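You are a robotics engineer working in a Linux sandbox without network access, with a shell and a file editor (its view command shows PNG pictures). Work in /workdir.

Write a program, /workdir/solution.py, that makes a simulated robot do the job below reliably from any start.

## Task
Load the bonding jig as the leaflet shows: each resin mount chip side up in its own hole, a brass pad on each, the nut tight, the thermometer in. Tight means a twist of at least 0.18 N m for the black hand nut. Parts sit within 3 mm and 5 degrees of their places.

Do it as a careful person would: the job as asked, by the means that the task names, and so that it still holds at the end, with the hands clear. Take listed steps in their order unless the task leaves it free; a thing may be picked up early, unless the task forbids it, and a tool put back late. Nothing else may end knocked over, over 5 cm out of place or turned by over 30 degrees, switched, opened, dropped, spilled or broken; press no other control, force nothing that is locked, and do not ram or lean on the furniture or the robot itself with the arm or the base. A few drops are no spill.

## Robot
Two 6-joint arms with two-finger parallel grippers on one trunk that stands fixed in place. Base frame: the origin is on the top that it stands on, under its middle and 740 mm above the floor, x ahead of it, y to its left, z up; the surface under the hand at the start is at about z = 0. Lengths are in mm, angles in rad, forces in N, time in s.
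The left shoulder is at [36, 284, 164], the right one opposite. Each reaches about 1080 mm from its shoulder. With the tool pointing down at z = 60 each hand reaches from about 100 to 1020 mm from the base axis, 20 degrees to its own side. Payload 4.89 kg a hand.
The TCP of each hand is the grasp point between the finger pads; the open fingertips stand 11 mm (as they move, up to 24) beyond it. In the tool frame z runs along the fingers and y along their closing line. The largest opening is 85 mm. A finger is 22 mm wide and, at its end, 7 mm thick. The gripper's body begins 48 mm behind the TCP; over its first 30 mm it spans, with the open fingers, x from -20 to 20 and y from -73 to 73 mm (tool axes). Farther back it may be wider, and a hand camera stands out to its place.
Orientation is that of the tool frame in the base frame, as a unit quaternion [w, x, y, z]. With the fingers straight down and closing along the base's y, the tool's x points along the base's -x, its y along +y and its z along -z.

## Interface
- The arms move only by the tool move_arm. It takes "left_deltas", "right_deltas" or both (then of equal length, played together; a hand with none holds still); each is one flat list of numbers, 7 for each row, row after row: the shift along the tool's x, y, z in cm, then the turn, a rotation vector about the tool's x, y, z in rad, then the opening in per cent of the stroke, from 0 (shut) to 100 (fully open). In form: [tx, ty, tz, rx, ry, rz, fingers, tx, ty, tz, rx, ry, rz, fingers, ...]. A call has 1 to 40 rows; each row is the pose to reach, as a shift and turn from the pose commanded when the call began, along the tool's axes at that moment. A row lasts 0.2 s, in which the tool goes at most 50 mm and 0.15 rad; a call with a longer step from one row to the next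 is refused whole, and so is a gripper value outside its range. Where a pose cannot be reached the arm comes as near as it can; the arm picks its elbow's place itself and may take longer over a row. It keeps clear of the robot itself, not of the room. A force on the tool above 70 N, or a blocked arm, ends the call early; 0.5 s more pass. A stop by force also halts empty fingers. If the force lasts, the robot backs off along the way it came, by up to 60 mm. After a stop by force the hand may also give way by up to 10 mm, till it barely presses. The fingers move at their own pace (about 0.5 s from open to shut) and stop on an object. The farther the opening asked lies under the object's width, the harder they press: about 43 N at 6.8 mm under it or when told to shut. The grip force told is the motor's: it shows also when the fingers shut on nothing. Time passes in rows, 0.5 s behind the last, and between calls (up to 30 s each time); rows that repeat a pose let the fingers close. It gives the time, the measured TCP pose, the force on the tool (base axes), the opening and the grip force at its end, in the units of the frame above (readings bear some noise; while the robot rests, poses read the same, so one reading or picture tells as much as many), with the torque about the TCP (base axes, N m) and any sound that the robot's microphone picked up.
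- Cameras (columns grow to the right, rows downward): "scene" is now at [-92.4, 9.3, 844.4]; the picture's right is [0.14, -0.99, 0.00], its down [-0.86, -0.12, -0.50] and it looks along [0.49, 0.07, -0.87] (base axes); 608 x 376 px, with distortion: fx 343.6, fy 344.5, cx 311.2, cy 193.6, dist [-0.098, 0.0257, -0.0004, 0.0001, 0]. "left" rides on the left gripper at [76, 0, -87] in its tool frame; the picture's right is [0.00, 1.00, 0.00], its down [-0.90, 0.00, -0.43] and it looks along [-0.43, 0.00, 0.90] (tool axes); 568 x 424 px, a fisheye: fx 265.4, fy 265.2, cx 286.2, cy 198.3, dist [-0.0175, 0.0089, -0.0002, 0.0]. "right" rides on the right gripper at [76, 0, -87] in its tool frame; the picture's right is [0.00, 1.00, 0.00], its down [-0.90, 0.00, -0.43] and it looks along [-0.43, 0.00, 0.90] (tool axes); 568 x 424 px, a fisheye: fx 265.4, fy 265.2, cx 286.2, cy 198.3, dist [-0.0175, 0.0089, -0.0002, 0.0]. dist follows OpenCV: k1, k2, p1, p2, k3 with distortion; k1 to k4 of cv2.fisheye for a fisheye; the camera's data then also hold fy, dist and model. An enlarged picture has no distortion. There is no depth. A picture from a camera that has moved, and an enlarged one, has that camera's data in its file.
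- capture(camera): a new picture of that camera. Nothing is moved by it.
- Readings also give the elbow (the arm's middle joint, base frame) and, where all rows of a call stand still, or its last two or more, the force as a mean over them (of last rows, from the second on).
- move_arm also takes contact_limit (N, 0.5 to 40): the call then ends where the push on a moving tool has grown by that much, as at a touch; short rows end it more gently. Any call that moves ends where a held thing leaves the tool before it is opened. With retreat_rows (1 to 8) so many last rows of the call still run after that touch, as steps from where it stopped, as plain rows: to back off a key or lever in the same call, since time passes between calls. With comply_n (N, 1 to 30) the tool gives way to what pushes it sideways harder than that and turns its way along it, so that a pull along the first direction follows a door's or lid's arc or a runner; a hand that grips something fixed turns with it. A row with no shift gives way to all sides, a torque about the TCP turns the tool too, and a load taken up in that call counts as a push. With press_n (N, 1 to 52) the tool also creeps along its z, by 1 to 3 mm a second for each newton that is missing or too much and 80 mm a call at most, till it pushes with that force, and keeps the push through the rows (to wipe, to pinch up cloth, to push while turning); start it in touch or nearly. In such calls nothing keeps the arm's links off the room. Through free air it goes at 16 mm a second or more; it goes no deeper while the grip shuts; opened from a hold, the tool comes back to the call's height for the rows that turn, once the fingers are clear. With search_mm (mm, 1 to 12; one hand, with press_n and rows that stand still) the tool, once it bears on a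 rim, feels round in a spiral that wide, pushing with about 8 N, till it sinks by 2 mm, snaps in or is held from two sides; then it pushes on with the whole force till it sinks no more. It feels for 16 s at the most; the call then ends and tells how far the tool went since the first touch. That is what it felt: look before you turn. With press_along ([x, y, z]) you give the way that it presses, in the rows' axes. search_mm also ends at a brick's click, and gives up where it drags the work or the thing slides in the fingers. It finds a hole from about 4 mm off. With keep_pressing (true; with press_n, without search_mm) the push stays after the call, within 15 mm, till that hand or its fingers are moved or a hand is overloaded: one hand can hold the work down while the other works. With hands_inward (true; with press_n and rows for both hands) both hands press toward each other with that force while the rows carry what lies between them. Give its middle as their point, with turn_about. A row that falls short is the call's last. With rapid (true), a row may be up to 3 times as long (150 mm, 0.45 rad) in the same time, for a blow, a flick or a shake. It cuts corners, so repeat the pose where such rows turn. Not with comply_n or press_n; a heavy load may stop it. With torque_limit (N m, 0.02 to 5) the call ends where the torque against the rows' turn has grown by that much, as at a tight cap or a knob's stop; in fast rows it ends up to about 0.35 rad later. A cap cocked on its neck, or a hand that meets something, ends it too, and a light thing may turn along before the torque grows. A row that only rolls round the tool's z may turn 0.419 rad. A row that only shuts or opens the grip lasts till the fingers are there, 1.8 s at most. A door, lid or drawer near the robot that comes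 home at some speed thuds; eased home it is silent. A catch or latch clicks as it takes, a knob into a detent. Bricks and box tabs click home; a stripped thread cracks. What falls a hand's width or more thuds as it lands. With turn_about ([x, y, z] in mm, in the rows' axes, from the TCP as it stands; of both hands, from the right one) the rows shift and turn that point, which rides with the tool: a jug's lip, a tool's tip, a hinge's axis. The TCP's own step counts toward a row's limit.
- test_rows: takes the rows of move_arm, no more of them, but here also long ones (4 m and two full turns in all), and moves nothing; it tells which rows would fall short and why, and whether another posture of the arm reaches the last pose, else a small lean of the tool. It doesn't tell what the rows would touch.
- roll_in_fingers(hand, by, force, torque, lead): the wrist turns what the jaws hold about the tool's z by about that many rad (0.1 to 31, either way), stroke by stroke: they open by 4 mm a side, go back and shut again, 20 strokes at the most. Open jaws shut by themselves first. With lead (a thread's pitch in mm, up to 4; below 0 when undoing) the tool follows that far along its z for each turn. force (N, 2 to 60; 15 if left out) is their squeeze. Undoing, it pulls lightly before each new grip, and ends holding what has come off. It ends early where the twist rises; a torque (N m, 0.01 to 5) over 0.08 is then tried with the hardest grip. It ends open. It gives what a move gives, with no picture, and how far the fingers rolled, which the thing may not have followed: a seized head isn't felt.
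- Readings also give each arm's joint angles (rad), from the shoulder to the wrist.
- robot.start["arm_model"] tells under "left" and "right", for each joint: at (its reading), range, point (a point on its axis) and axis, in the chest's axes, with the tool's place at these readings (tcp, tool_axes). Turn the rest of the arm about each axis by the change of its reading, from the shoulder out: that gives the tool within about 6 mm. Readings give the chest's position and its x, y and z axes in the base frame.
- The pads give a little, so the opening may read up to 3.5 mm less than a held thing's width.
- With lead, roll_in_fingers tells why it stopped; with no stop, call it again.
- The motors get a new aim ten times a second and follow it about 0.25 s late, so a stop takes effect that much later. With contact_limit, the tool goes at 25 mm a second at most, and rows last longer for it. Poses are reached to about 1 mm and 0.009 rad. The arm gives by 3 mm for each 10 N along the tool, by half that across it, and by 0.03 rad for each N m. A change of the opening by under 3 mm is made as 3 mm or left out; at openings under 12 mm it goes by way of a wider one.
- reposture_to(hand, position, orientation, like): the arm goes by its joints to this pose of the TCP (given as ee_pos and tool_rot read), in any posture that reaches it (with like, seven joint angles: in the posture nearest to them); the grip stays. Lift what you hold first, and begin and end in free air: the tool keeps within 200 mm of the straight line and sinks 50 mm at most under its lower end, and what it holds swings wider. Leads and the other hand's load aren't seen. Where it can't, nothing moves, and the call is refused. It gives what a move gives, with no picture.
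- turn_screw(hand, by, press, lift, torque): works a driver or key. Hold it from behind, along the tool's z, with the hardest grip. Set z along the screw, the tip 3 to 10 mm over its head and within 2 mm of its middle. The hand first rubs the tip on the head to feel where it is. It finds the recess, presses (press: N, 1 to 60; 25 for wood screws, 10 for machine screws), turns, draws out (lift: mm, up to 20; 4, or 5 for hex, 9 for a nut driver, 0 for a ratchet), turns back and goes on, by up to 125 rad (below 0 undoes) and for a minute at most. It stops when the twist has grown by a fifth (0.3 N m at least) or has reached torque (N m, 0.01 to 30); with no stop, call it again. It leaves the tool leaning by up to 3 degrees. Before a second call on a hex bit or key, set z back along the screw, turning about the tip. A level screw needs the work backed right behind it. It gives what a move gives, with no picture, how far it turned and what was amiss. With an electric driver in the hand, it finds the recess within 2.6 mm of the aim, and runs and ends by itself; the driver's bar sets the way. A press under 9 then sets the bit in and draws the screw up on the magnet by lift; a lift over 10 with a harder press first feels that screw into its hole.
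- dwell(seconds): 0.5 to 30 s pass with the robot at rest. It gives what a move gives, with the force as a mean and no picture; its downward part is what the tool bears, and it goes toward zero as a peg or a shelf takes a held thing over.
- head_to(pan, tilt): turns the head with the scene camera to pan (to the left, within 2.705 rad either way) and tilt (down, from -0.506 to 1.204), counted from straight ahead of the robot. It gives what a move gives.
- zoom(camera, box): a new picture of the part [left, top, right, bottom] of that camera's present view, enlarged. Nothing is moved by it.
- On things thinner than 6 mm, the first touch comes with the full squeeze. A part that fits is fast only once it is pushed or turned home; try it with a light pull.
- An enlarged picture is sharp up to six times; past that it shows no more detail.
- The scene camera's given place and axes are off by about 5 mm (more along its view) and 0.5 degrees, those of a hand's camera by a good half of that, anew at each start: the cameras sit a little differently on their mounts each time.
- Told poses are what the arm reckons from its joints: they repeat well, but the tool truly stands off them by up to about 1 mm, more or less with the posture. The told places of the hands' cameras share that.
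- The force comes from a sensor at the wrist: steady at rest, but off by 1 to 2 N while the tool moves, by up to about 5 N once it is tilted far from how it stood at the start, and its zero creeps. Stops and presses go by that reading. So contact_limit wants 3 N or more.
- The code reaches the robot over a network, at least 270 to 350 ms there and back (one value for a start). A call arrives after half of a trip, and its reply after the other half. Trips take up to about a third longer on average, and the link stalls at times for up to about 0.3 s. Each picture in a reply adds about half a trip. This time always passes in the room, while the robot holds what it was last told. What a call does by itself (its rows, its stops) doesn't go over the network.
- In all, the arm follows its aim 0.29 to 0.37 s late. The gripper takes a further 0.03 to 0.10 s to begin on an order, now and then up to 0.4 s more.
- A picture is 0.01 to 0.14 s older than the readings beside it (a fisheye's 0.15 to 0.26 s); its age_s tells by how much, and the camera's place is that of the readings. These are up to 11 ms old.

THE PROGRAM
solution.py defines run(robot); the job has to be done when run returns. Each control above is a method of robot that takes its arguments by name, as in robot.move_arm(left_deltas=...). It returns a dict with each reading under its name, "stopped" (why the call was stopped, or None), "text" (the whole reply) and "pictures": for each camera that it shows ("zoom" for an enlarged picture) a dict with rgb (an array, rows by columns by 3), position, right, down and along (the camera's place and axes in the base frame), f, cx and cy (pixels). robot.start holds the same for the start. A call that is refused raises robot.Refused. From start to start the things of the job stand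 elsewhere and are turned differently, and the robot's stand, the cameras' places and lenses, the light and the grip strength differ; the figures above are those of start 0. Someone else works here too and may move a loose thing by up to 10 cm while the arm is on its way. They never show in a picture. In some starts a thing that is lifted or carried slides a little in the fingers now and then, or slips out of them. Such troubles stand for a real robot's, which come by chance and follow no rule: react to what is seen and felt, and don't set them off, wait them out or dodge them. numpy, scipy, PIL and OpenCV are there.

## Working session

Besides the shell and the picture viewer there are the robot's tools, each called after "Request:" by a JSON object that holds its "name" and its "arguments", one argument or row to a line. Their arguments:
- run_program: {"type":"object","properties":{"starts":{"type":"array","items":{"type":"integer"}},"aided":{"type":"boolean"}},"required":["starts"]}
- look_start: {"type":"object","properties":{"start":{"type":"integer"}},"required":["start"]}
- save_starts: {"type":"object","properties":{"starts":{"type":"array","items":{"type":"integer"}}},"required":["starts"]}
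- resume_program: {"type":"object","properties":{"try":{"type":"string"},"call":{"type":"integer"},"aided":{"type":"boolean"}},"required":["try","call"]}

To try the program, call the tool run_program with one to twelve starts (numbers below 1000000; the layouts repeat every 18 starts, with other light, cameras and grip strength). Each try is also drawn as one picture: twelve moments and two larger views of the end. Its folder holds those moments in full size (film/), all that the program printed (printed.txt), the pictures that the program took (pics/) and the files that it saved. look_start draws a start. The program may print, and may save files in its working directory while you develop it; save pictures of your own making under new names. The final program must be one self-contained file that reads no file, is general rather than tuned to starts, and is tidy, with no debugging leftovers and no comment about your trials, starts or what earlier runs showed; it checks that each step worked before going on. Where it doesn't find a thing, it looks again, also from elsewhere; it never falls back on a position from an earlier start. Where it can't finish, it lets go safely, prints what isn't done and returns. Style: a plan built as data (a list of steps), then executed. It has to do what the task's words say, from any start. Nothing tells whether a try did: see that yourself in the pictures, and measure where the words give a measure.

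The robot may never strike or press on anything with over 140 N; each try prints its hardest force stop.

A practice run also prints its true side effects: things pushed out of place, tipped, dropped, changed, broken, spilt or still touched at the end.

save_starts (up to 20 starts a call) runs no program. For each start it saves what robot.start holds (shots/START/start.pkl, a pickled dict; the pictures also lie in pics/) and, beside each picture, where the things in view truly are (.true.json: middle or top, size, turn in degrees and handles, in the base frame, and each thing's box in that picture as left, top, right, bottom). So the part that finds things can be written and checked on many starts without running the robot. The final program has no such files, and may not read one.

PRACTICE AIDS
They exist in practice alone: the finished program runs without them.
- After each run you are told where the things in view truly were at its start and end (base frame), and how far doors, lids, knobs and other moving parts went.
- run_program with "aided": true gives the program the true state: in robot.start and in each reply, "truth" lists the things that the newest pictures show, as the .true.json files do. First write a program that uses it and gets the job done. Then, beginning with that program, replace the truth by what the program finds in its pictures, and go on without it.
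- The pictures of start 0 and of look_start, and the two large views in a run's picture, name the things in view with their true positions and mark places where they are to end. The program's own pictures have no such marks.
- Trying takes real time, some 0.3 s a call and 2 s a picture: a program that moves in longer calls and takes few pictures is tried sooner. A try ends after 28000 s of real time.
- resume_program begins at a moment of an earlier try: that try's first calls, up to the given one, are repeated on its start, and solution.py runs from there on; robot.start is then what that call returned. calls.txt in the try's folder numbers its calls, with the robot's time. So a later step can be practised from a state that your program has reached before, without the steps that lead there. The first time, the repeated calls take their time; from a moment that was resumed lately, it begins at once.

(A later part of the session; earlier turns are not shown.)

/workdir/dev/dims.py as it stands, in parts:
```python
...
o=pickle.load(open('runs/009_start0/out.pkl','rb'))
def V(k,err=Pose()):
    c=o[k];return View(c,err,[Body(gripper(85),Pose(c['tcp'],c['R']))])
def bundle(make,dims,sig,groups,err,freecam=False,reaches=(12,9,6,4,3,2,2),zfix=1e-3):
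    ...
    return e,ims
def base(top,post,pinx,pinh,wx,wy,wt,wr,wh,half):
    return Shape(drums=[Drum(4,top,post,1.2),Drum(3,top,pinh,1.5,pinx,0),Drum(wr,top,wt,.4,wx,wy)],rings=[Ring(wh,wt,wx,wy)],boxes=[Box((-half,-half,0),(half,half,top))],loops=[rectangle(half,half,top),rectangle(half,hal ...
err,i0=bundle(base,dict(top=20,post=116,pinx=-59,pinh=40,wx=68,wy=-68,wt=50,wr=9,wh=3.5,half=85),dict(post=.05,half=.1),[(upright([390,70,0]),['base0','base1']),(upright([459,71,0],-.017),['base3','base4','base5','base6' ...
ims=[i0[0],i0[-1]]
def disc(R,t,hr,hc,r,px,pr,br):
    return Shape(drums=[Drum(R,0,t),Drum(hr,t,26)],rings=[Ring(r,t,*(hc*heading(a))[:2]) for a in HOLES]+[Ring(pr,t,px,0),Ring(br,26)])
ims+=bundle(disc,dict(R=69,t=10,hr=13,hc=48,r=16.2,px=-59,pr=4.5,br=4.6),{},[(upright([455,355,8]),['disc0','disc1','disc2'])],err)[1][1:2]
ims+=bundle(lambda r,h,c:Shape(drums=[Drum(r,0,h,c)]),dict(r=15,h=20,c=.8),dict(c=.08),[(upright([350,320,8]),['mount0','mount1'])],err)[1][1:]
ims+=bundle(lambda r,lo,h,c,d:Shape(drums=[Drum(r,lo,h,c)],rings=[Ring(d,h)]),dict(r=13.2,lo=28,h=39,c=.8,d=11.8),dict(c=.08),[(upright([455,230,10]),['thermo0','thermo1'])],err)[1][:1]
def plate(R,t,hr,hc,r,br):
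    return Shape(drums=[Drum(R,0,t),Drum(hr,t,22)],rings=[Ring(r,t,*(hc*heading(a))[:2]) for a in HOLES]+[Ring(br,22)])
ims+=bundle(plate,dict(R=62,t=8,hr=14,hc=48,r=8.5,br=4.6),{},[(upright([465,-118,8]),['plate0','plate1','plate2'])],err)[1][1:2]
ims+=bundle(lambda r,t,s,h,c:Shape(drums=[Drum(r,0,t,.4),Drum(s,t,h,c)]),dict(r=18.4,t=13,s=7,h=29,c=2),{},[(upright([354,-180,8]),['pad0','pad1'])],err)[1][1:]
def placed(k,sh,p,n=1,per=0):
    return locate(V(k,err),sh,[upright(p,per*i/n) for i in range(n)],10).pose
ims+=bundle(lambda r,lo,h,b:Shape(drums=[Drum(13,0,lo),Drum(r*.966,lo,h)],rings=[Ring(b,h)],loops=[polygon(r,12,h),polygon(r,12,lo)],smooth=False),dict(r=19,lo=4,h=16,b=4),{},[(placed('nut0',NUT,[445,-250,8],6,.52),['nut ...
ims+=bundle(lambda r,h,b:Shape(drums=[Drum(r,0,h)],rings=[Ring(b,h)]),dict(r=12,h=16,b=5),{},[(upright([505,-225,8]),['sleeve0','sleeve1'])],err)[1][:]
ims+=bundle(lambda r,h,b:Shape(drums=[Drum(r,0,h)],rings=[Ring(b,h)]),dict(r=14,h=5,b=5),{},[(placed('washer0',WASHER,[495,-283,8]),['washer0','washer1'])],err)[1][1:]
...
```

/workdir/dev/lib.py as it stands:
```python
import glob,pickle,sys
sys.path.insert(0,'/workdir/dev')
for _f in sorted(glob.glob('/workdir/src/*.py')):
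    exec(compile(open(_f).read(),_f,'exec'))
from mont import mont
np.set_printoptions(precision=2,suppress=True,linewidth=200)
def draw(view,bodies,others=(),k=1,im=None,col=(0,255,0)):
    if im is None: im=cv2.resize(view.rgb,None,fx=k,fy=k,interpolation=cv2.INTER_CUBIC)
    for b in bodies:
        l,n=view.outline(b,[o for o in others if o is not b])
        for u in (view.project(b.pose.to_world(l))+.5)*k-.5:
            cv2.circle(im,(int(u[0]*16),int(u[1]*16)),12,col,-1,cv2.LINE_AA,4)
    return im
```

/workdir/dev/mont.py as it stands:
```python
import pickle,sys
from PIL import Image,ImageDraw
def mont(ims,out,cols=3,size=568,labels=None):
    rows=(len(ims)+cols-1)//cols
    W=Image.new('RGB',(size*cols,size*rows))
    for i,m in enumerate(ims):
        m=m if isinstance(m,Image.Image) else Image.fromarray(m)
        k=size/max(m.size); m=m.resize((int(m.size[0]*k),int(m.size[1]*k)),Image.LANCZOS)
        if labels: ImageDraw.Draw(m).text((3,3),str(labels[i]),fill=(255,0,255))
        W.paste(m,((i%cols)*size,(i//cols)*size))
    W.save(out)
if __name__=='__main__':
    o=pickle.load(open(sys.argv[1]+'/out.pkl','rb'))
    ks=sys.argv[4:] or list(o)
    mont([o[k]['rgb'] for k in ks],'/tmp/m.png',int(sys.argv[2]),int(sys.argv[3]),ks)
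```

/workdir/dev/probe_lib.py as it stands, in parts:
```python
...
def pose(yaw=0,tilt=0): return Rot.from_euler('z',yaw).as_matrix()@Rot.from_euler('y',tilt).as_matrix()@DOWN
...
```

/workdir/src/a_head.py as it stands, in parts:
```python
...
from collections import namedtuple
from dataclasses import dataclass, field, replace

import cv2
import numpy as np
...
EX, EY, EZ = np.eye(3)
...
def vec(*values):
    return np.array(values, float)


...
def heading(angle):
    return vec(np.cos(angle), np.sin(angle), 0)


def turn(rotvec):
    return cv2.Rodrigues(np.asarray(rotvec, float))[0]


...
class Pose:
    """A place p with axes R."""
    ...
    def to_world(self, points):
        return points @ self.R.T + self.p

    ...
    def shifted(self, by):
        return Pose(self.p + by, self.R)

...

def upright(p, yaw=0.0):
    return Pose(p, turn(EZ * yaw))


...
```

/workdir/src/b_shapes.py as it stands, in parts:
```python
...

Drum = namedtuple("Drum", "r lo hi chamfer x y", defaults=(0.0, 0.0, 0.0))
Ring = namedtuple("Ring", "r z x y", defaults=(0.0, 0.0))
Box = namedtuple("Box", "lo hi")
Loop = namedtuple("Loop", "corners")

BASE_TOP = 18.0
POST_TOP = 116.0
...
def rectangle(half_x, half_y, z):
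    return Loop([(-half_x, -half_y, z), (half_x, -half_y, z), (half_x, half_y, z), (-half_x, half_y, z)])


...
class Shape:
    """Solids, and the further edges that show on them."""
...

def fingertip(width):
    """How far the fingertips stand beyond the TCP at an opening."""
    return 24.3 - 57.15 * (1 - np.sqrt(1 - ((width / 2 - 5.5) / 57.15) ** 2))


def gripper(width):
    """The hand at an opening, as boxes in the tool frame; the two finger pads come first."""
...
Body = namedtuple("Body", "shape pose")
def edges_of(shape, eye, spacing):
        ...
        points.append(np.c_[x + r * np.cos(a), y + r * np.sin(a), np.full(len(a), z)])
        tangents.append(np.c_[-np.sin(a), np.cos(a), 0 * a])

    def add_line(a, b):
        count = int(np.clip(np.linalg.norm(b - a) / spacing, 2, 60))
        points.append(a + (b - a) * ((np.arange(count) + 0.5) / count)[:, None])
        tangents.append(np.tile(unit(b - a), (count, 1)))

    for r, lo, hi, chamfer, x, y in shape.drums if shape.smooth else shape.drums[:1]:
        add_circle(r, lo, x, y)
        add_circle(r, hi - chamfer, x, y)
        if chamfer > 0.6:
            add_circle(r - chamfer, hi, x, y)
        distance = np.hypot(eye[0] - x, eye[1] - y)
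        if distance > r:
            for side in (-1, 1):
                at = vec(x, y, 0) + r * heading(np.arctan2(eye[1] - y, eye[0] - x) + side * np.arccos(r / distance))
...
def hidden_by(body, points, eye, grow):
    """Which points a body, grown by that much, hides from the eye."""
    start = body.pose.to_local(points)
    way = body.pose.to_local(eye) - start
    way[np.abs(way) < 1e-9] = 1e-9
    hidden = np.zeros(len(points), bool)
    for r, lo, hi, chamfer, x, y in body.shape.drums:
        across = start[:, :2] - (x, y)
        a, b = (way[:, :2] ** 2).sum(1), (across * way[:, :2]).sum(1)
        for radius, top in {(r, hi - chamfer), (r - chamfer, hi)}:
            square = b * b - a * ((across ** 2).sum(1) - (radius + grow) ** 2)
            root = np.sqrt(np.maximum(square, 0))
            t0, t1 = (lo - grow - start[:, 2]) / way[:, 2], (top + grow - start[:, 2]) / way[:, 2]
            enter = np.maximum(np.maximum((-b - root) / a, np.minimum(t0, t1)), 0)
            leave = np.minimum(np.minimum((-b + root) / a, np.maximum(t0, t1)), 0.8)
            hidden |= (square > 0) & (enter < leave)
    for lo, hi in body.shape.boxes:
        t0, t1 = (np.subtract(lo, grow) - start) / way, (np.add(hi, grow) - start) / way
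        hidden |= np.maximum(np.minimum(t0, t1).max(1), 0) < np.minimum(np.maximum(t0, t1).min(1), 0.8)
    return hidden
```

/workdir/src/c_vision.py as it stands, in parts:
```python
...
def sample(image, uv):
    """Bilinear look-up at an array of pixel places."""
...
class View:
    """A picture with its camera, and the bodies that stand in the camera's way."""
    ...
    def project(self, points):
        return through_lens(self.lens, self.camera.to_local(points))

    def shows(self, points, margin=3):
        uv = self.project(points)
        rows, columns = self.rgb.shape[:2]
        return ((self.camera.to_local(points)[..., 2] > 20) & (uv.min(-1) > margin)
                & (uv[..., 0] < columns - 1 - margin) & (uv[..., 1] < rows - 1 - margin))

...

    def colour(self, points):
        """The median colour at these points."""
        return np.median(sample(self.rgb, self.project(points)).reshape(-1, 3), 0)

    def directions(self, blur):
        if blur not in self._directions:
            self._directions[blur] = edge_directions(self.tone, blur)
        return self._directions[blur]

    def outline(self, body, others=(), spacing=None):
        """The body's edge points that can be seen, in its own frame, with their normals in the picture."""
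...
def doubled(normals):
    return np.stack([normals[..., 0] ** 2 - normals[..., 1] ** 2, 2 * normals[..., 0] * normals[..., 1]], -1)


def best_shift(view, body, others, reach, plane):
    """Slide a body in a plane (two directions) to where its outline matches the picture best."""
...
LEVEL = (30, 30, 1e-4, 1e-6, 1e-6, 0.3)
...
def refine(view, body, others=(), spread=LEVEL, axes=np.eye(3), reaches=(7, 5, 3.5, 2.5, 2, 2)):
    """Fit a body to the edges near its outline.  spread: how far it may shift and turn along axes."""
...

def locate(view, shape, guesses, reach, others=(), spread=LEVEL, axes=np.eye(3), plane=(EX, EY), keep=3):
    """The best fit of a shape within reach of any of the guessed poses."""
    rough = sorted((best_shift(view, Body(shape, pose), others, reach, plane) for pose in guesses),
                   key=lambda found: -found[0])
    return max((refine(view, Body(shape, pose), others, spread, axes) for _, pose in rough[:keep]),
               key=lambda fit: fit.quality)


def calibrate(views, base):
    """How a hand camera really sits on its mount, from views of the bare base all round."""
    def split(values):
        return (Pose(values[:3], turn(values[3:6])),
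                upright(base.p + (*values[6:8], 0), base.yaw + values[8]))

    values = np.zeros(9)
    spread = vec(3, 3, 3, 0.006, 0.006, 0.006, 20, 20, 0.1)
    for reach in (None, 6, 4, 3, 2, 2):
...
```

```bash
cd /workdir; python - <<'E'
import re
s=open('dev/dims.py').read()
s=s[:s.index('def base(')]+'''
def base(top,post,pinx,pinh,wx,wy,wt,wr,wh,half):
    return Shape(drums=[Drum(4,top,post,1.2),Drum(3,top,pinh,1.5,pinx,0),Drum(wr,top,wt,.4,wx,wy)],rings=[Ring(wh,wt,wx,wy)],boxes=[Box((-half,-half,0),(half,half,top))],loops=[rectangle(half,half,top),rectangle(half,half,0)])
err,i0=bundle(base,dict(top=20,post=116,pinx=-59,pinh=40,wx=68,wy=-68,wt=50,wr=9,wh=3.5,half=85),dict(post=.02,half=1,top=.02,wx=.01,wy=.01,pinx=.01),[(upright([390,70,0]),['base0','base1']),(upright([459,71,0],-.017),['base3','base4','base5','base6'])],Pose([0,.5,-1.5],turn([.001,0,-.005])),True)
pickle.dump((err.p,err.R),open('/tmp/err.pkl','wb'))
def plane(v,O,e1,e2,half,n=560,grid=2):
    t=np.linspace(-half,half,n);P=np.array(O)+t[None,:,None]*np.array(e1)+t[:,None,None]*np.array(e2)
    im=sample(v.rgb,v.project(P)).copy()
    for g in np.arange(-(half//grid)*grid,half+1e-6,grid):
        k=int(round((g+half)/(2*half)*(n-1)));ov=im.copy()
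        cv2.line(ov,(k,0),(k,n),(0,255,0),1);cv2.line(ov,(0,k),(n,k),(0,255,0),1);im=cv2.addWeighted(ov,.2,im,.8,0)
        cv2.putText(im,str(int(g)),(k,10),0,.3,(255,0,255));cv2.putText(im,str(int(g)),(0,k),0,.35,(255,0,255))
    return im
q=pickle.load(open('runs/006_start1/out.pkl','rb'))
mont([plane(V('rim0',err),[400,445,11],EY,EX,16),o['rim1']['rgb'],plane(V('tray0',err),[390,320,11],EY,EX,170,grid=20),q['leaf']['rgb'],q['scene']['rgb'],i0[-2]],'/tmp/m.png',3,560)
print({k:v for k,v in q['leaf'].items() if k not in('rgb','truth')})
'''
open('dev/dims2.py','w').write(s)
E
python dev/dims2.py
```

```text
{'top': 20.0, 'post': 116.0, 'pinx': -59.0, 'pinh': 41.13, 'wx': 68.0, 'wy': -68.0, 'wt': 48.74, 'wr': 8.72, 'wh': 3.02, 'half': 84.83} [(array([389.91,  70.  ,   0.  ]), -0.001), (array([459.86,  71.43,   0.  ]), -0.021)] off 0.41
cam [ 1.33  2.34 -3.73] [-1.57 -1.61 -2.85] [[ 0.06 -0.26 -0.03]
 [-0.06  0.26 -0.12]
 [ 0.19 -0.24 -0.16]
 [ 0.    0.1  -0.01]
 [ 0.21  0.23  0.07]
 [-0.41 -0.09  0.02]]
{'position': array([-98.5, -13.9, 839.5]), 'right': array([-0.22, -0.98,  0.  ]), 'down': array([-0.88,  0.2 , -0.43]), 'along': array([ 0.42, -0.1 , -0.9 ]), 'f': 1862.2, 'cx': 490.4, 'cy': 865.3, 'age_s': 0.047}
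```

View /tmp/m.png

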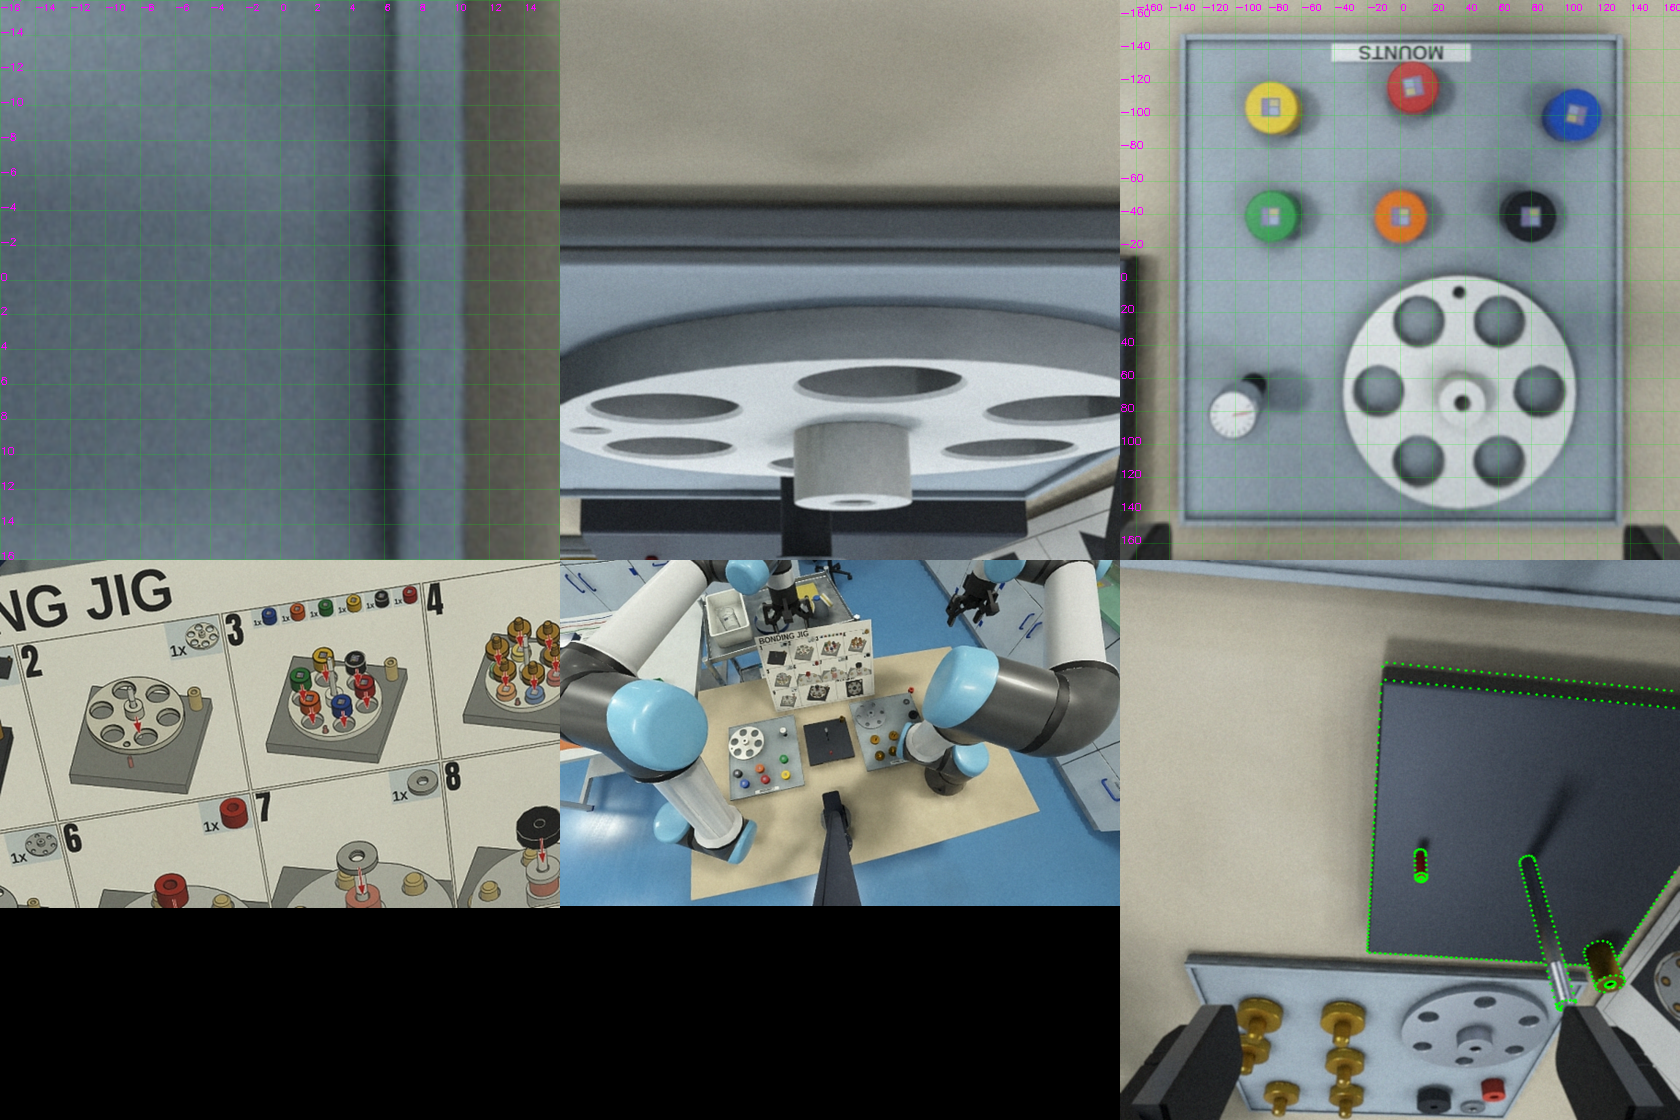

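```bash
cd /workdir; cat > dev/leaf.py <<'E'
exec(open('/workdir/dev/lib.py').read())
import json
def leaf(W,H,a,z0=0):
    t=vec(np.sin(a),0,np.cos(a))*H
    return Shape(boxes=[Box((0,0,-9),(1,250,-8))],loops=[Loop([vec(0,-W/2,z0),vec(0,W/2,z0),vec(0,W/2,z0)+t,vec(0,-W/2,z0)+t])])
ims=[]
for s in (0,1,3,4,9,13,14,16):
    st=pickle.load(open(f'shots/{s}/start.pkl','rb'));v=View(st['pictures']['scene'])
    b=vec(*json.load(open(f'shots/{s}/pics/000_scene.true.json'))['things'][0]['centre'][:2],0)
    fb=locate(v,BASE,[upright(b)],30)
    best=None
    for W in range(380,450,10):
      for H in range(270,330,10):
        for a in (.25,.3,.35,.4,.45):
            sc,p=best_shift(v,Body(leaf(W,H,a),upright(b+EX*185)),(),120,(EX,EY))
            if best is None or sc>best[0]: best=(sc,W,H,a,p)
    print(s,best[:4],best[4].p-fb.pose.p,fb.pose.p-b,fb.quality)
    ims.append(draw(v,[Body(leaf(*best[1:4]),best[4])],k=2)[:420,350:900])
mont(ims,'/tmp/m.png',4,420)
E
time python dev/leaf.py
```

```text
0 (0.5107750547212747, 420, 320, 0.25) [182.05  47.78   0.  ] [ 2.95  6.49 -0.  ] 0.6445912081102155
1 (0.5727157897564253, 420, 310, 0.45) [178.34 -20.08   0.  ] [ 6.66  0.77 -0.  ] 0.6513367723840059
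3 (0.5279142301448725, 410, 310, 0.45) [186.41 -21.96   0.  ] [ 6.   -7.66 -0.  ] 0.6835225621967278
4 (0.5783300019870754, 410, 310, 0.4) [181.83  -1.39   0.  ] [12.6  10.82 -0.  ] 0.6747047484271916
9 (0.5253530063155698, 420, 310, 0.4) [186.51 -20.92  -0.  ] [7.38 3.15 0.  ] 0.732762048709642
13 (0.506932678912661, 410, 300, 0.45) [180.68  -3.6    0.  ] [ 4.32  3.6  -0.  ] 0.6754354988232221
14 (0.5761242021527284, 410, 320, 0.3) [181.02  19.05   0.  ] [ 3.98 10.03 -0.  ] 0.668598830622172
16 (0.5097135284756728, 410, 320, 0.25) [180.74  -2.72   0.  ] [-15.07   2.72  -0.  ] 0.6562871578566972
real	0m2.543s
user	0m2.654s
sys	0m0.084s
```

View /tmp/m.png

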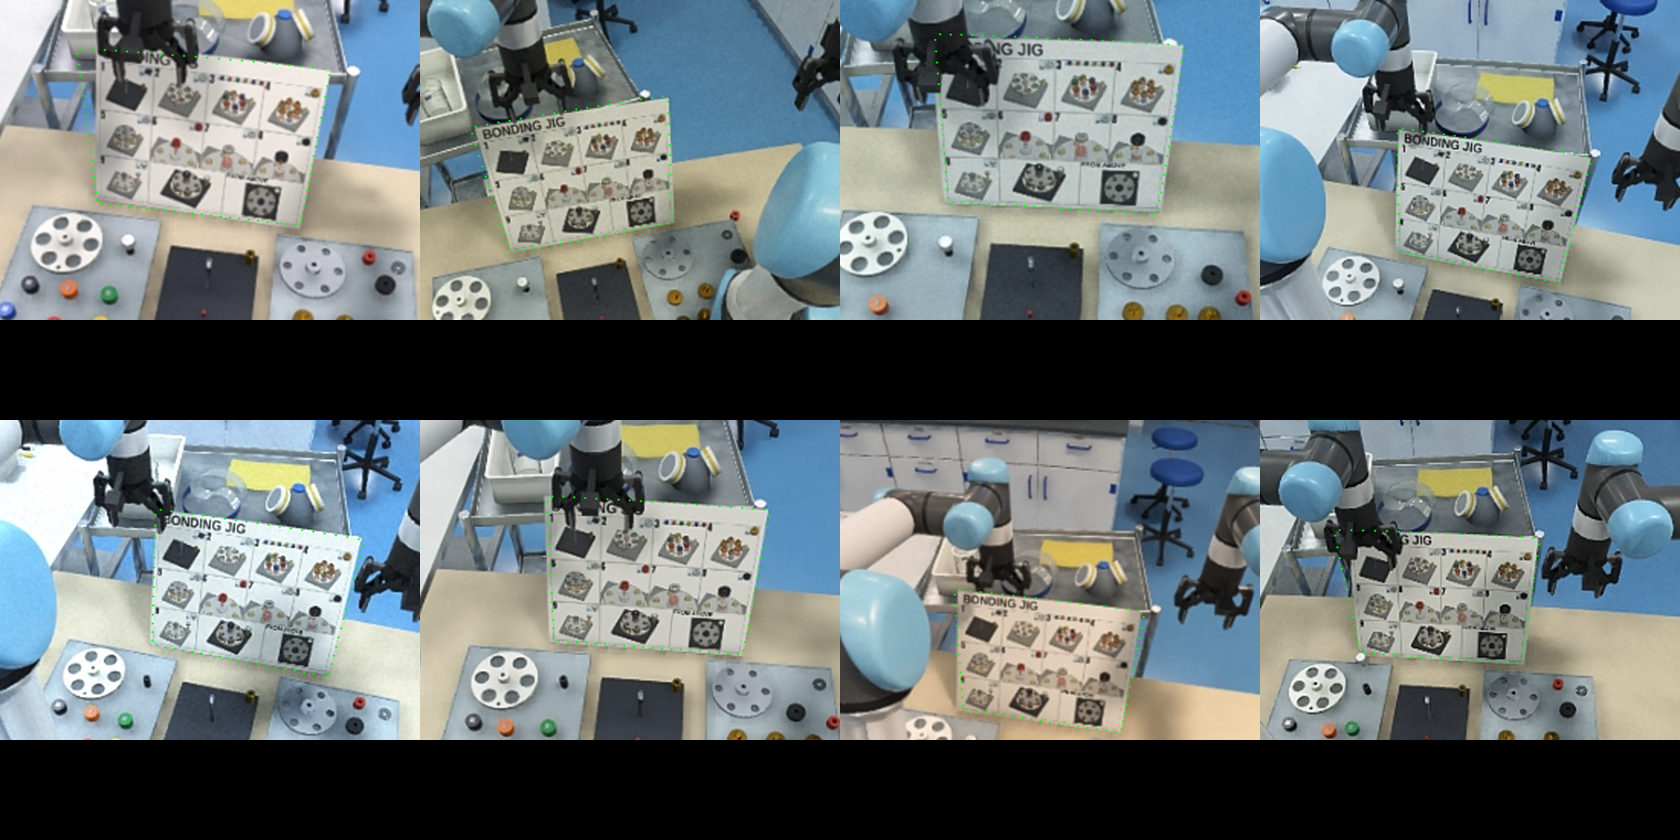

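```bash
cd /workdir; cat > dev/leaf.py <<'E'
exec(open('/workdir/dev/lib.py').read())
import json
from scipy.optimize import minimize
def leaf(W,H,a,z0=0):
    t=vec(np.sin(a),0,np.cos(a))*H
    return Shape(boxes=[Box((0,0,-9),(1,250,-8))],loops=[Loop([vec(0,-W/2,z0),vec(0,W/2,z0),vec(0,W/2,z0)+t,vec(0,-W/2,z0)+t])])
ims=[]
for s in (1,3,4,9,13,16):
    o=pickle.load(open(f'runs/006_start{s}/out.pkl','rb'))
    b=vec(*json.load(open(f'shots/{s}/pics/000_scene.true.json'))['things'][0]['centre'][:2],0)
    v=View(o['scene']);fb=locate(v,BASE,[upright(b)],30);v.camera=v.camera.shifted(b-fb.pose.p)
    sc,p=best_shift(v,Body(leaf(414,310,.38),upright(b+EX*185)),(),120,(EX,EY))
    vs=[v]+[View(o[k],Pose(),[Body(gripper(85),Pose(o[k]['tcp'],o[k]['R']))]) for k in('L','R')]
    def cost(x,blur):
        t=0
        for w in vs:
            B=Body(leaf(x[0],x[1],x[2]/300),upright([x[3],x[4],0]));l,n=w.outline(B,(),6)
            t-=(sample(w.directions(blur),w.project(B.pose.to_world(l)))*doubled(n)).sum()/(len(l)+20)
        return t
    best=min((minimize(cost,[414,310,a*300,*p.p[:2]],args=(2,),method='Powell') for a in(.26,.32,.38,.44)),key=lambda r:r.fun)
    x=best.x;print(s,x[:2],x[2]/300,x[3:]-b[:2],best.fun)
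    if s in(1,4,16):ims+=[draw(w,[Body(leaf(x[0],x[1],x[2]/300),upright([x[3],x[4],0]))]) for w in vs]
mont(ims,'/tmp/m.png',3,460)
E
time python dev/leaf.py
```

```text
1 [411.36 308.47] 0.4320316247752813 [177.01 -27.23] -1.6247640811898294
3 [412.66 307.95] 0.48775165124350367 [182.86 -24.81] -1.5753235801947651
4 [408.08 310.54] 0.41665328274350877 [176.74  -1.48] -1.5796363308203623
9 [419.5  308.87] 0.4806204562291338 [181.78 -20.06] -1.5600075114403202
13 [418.23 296.83] 0.5490329660149551 [176.75   1.1 ] -1.5938110917749224
16 [412.34 299.85] 0.5307374591680291 [174.59 -10.43] -1.4969324521066012
real	0m25.031s
user	0m25.083s
sys	0m0.115s
```

```bash
cd /workdir; python - <<'E'
s=open('src/b_shapes.py').read()
a=s.index('BASE_TOP = 18.0');b=s.index('def fingertip')
new='''BASE_TOP = 20.0
POST_TOP = 116.0
PIN_AT = (-59.0, 0.0)
PIN_TOP = 41.0
WELL_AT = (68.0, -68.0)
WELL_TOP = 48.7
HOLE_CIRCLE = 48.0
HOLES = np.radians([210, 150, 90, 30, 330, 270])
TRAY_FLOOR = 8.0
TRAY_RIM = 11.0
THREAD_PITCH = 1.25


def hole_place(number):
    return HOLE_CIRCLE * heading(HOLES[number])[:2]


def rectangle(half_x, half_y, z):
    return Loop([(-half_x, -half_y, z), (half_x, -half_y, z), (half_x, half_y, z), (-half_x, half_y, z)])


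def polygon(r, sides, z):
    return Loop([r * heading(2 * np.pi * k / sides) + EZ * z for k in range(sides)])


@dataclass(eq=False)
class Shape:
    """Solids and the further edges that show on them; it looks the same `symmetry` times a turn."""
    drums: list = field(default_factory=list)
    rings: list = field(default_factory=list)
    boxes: list = field(default_factory=list)
    loops: list = field(default_factory=list)
    symmetry: int = 24

    @cached_property
    def height(self):
        return max([d.hi for d in self.drums] + [b.hi[2] for b in self.boxes]
                   + [corner[2] for loop in self.loops for corner in loop.corners])

    @cached_property
    def radius(self):
        return max([np.hypot(d.x, d.y) + d.r for d in self.drums]
                   + [np.hypot(*corner[:2]) for loop in self.loops for corner in loop.corners])


BASE = Shape(
    drums=[Drum(4, BASE_TOP, POST_TOP, 1.2), Drum(3, BASE_TOP, PIN_TOP, 1.5, *PIN_AT),
           Drum(8.8, BASE_TOP, WELL_TOP, 0.3, *WELL_AT)],
    rings=[Ring(3, WELL_TOP, *WELL_AT)],
    boxes=[Box((-84.8, -84.8, 0), (84.8, 84.8, BASE_TOP))],
    loops=[rectangle(84.8, 84.8, BASE_TOP), rectangle(84.8, 84.8, 0)], symmetry=1)
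TRAY = Shape(
    boxes=[Box((-150, -135, 0), (150, 135, TRAY_FLOOR))]
    + [Box((x, -135, 0), (x + 3.3, 135, TRAY_RIM)) for x in (-150, 146.7)]
    + [Box((-150, y, 0), (150, y + 3.3, TRAY_RIM)) for y in (-135, 131.7)],
    loops=[rectangle(150, 135, TRAY_RIM), rectangle(146.7, 131.7, TRAY_RIM), rectangle(150, 135, 0)], symmetry=2)
LEAFLET = Shape(loops=[Loop([(0, -207, 0), (0, 207, 0), (126, 207, 281), (126, -207, 281)])], symmetry=1)
HOLDER = Shape(drums=[Drum(8, 0, 29)], rings=[Ring(3.2, 29)])
DISC = Shape(
    drums=[Drum(69, 0, 9.2), Drum(12.9, 9.2, 26)],
    rings=[Ring(15.5, 9.2, *hole_place(k)) for k in range(6)] + [Ring(3.7, 9.2, *PIN_AT), Ring(4.6, 26)], symmetry=1)
MOUNT = Shape(drums=[Drum(15, 0, 20, 0.8)])
PAD = Shape(drums=[Drum(18.3, 0, 12.8, 0.4), Drum(7, 12.8, 29, 1.8)])
PLATE = Shape(
    drums=[Drum(62, 0, 8), Drum(15, 8, 22)],
    rings=[Ring(8.75, 8, *hole_place(k)) for k in range(6)] + [Ring(4.9, 22)], symmetry=6)
SLEEVE = Shape(drums=[Drum(12, 0, 16)], rings=[Ring(4.7, 16)])
WASHER = Shape(drums=[Drum(13.9, 0, 5)], rings=[Ring(5.2, 5)])
NUT = Shape(drums=[Drum(13, 0, 5), Drum(18.35, 5, 16, drawn=False)], rings=[Ring(4.3, 16)],
            loops=[polygon(19, 12, 16), polygon(19, 12, 5)], symmetry=12)
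THERMOMETER = Shape(drums=[Drum(2.6, 0, 27.3), Drum(13.5, 27.3, 39.4, 0.8)], rings=[Ring(12.05, 39.4)])


'''
s=s[:a]+new+s[b:]
s=s.replace('"r lo hi chamfer x y", defaults=(0.0, 0.0, 0.0))','"r lo hi chamfer x y drawn", defaults=(0.0, 0.0, 0.0, True))')
s=s.replace("for r, lo, hi, chamfer, x, y in shape.drums if shape.smooth else shape.drums[:1]:","for r, lo, hi, chamfer, x, y, _ in (drum for drum in shape.drums if drum.drawn):")
s=s.replace("for r, lo, hi, chamfer, x, y in body.shape.drums:","for r, lo, hi, chamfer, x, y, _ in body.shape.drums:")
open('src/b_shapes.py','w').write(s)
s=open('src/a_head.py').read()
s=s.replace("from dataclasses import dataclass, field, replace\n","from dataclasses import dataclass, field, replace\nfrom functools import cached_property, lru_cache\n")
open('src/a_head.py','w').write(s)
E
cat > dev/t_small.py <<'E'
exec(open('/workdir/dev/lib.py').read())
ims=[];lab=[]
for s,k,at in ((9,'L',None),):
    pass
o=pickle.load(open('runs/006_start9/out.pkl','rb'))
v=View(o['L']);ims.append(cv2.resize(v.rgb[370:470,400:500],None,fx=5,fy=5,interpolation=cv2.INTER_CUBIC))
ims.append(o['L2']['rgb'])
for s in (3,7,11,14):
    o=pickle.load(open(f'runs/006_start{s}/out.pkl','rb'));ims.append(o['R2']['rgb'])
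mont(ims,'/tmp/m.png',3,500)
E
python dev/t_small.py
```

```text
(no output)
```

View /tmp/m.png

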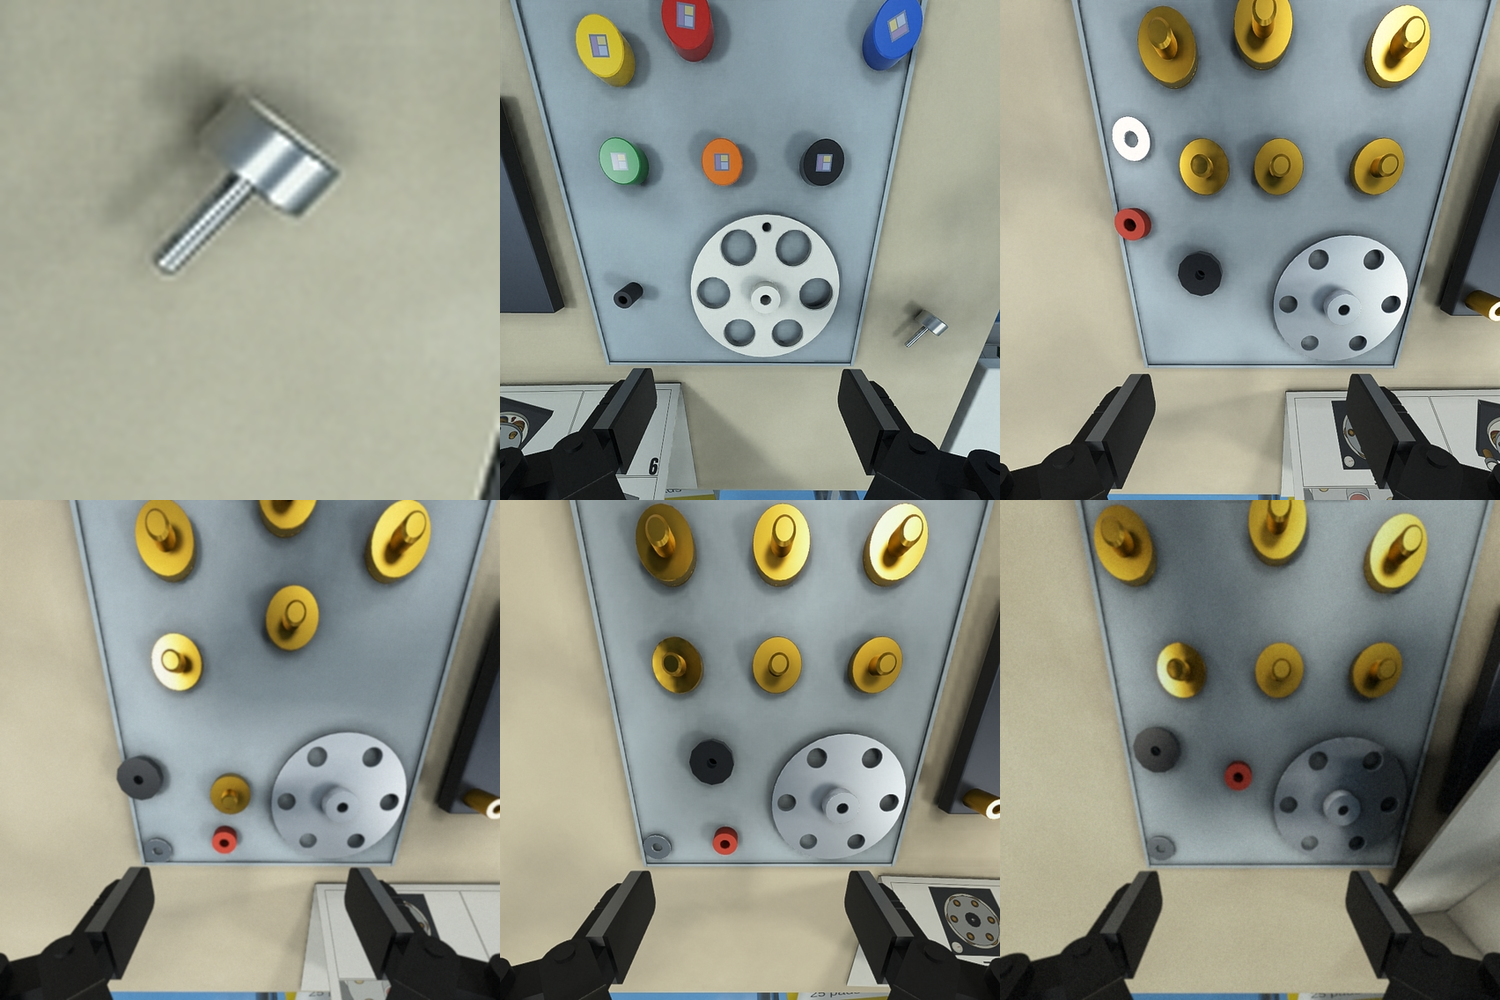

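```bash
cd /workdir; python - <<'E'
s=open('src/c_vision.py').read()
a=s.index('def locate(view');b=s.index('def calibrate(')
new='''def locate_all(view, shape, guesses, reach, others=(), spread=LEVEL, axes=np.eye(3), plane=(EX, EY), keep=3):
    """Distinct fits of a shape within reach of the guessed poses, the best first."""
    rough = sorted((best_shift(view, Body(shape, pose), others, reach, plane) for pose in guesses),
                   key=lambda found: -found[0])
    starts = []
    for _, pose in rough:
        if len(starts) < keep and all(max(apart(pose, other) / (6, 0.03)) > 1 for other in starts):
            starts.append(pose)
    return sorted((refine(view, Body(shape, pose), others, spread, axes) for pose in starts),
                  key=lambda fit: -fit.quality)


def locate(*args, **options):
    return locate_all(*args, **options)[0]


def spun(shape, pose):
    """A pose turned about its own axis in every way that looks different."""
    count = 1 if shape.symmetry == ROUND else 36 // shape.symmetry
    return [pose @ upright((0, 0, 0), 2 * np.pi * k / 36) for k in range(count)]


def tiles(middle, half_x, half_y, pitch):
    """Places on a grid round a middle."""
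    xs, ys = (np.arange(-round(half / pitch), round(half / pitch) + 1) * pitch for half in (half_x, half_y))
    return [vec(middle[0] + x, middle[1] + y, 0) for x in xs for y in ys]


'''
s=s[:a]+new+s[b:]
s=s.replace('''    def colour(self, points):
        """The median colour at these points."""
        return np.median(sample(self.rgb, self.project(points)).reshape(-1, 3), 0)
''','''    def colours(self, body, others=()):
        """The colours seen a little inside a body's outline, and those a little outside it."""
        uv = self.project(body.pose.to_world(self.outline(body, others)[0])).astype(np.float32)
        hull = cv2.convexHull(uv)[:, 0]
        middle = (hull.min(0) + hull.max(0)) / 2
        return [sample(self.rgb, middle + (hull - middle) * np.array(scales)[:, None, None]).reshape(-1, 3) / 255
                for scales in ((0.55, 0.7, 0.85), (1.3, 1.6, 1.9))]
''')
open('src/c_vision.py','w').write(s)
s=open('src/a_head.py').read()
s=s.replace('''def upright(p''','''def apart(a, b):
    """The distance and the angle between two poses."""
    return vec(np.linalg.norm(a.p - b.p), np.arccos(np.clip((np.sum(a.R * b.R) - 1) / 2, -1, 1)))


def upright(p''')
open('src/a_head.py','w').write(s)
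s=open('src/b_shapes.py').read()
s=s.replace("THREAD_PITCH = 1.25\n","THREAD_PITCH = 1.25\nROUND = 24\n").replace("symmetry: int = 24","symmetry: int = ROUND")
open('src/b_shapes.py','w').write(s)
E
cat > dev/t_survey0.py <<'E'
exec(open('/workdir/dev/lib.py').read())
import time,json
out=[]
for s in (1,3,4,5,7,8,9,11,12,13,14,16):
  o=pickle.load(open(f'runs/006_start{s}/out.pkl','rb'))
  for k in 'LR':
    t0=time.time();c=o[k];v=View(c,Pose(),[Body(gripper(85),Pose(c['tcp'],c['R']))]);mid=c['tcp']*(1,1,0)-20*EX
    tr=locate(v,TRAY,[upright(mid,y) for y in np.arange(-.3,.31,.05)],80,spread=(30,30,3,.005,.005,.3))
    print(s,k,'tray',tr.pose.p,round(tr.quality,2))
    for name,sh,z in [('disc',DISC,8),('plate',PLATE,8),('mount',MOUNT,8),('pad',PAD,8),('nut',NUT,8),('sleeve',SLEEVE,8),('washer',WASHER,8),('thermo',THERMOMETER,5),('holder',HOLDER,8)]:
        big=sh.radius>40;pitch=80 if big else 36
        g=[upright(p+EZ*z) for p in tiles(mid,210,230,pitch) if v.shows(p)]
        fits=locate_all(v,sh,g,pitch*.72,keep=2 if big else 10,spread=(30,30,5,1e-6,1e-6,.3))
        if sh.symmetry!=ROUND: fits=[locate(v,sh,spun(sh,f.pose),4,spread=(30,30,5,1e-6,1e-6,.3)) for f in fits]
        for f in fits:
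            if f.count: out.append((s,k,name,f.pose.p,f.pose.yaw,f.quality,f.count,*v.colours(Body(sh,f.pose))))
    print(time.time()-t0)
pickle.dump(out,open('/tmp/cands.pkl','wb'))
E
time python dev/t_survey0.py | paste - - | head -30
```

```text
1 L tray [290.08 220.7    1.13] 0.89	3.710373640060425
1 R tray [ 289.13 -278.01    0.61] 0.94	3.690281867980957
3 L tray [335.69 321.76  -0.69] 0.84	3.633330821990967
3 R tray [ 339.5  -181.19   -3.55] 0.95	3.690479278564453
4 L tray [287.89 371.29  -3.59] 0.93	3.7155208587646484
4 R tray [ 287.76 -136.58   -1.55] 0.85	3.6787400245666504
5 L tray [286.06 270.79  -1.71] 0.85	3.7321553230285645
5 R tray [ 289.01 -237.85   -1.65] 0.79	3.8737823963165283
7 L tray [338.89 221.36  -1.53] 0.79	3.7979729175567627
7 R tray [ 336.84 -283.27   -1.29] 0.61	3.6266684532165527
8 L tray [340.67 368.84  -2.77] 0.91	3.570631265640259
8 R tray [ 339.69 -134.5    -2.89] 0.95	3.627502918243408
9 L tray [389.53 370.14  -3.1 ] 0.7	3.596482515335083
9 R tray [ 391.35 -134.71   -3.69] 0.94	3.578964948654175
11 L tray [390.31 420.79  -2.28] 0.93	3.593198776245117
11 R tray [386.43 -80.27  -0.46] 0.91	3.6801512241363525
12 L tray [338.35 220.71   0.1 ] 0.94	3.709503650665283
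12 R tray [ 336.83 -283.08   -1.45] 0.92	3.7457311153411865
13 L tray [342.61 273.77  -3.62] 0.89	3.709505558013916
13 R tray [ 346.73 -243.26   -3.67] 0.9	3.7343387603759766
14 L tray [331.01 372.78  -3.29] 0.43	3.807664394378662
14 R tray [ 343.59 -128.28   -3.02] 0.84	3.718214511871338
16 L tray [341.45 370.9    2.27] 0.77	3.6403400897979736
16 R tray [ 339.78 -133.06   -2.92] 0.92	3.7314679622650146
real	1m29.133s
user	1m52.084s
sys	0m0.291s
```

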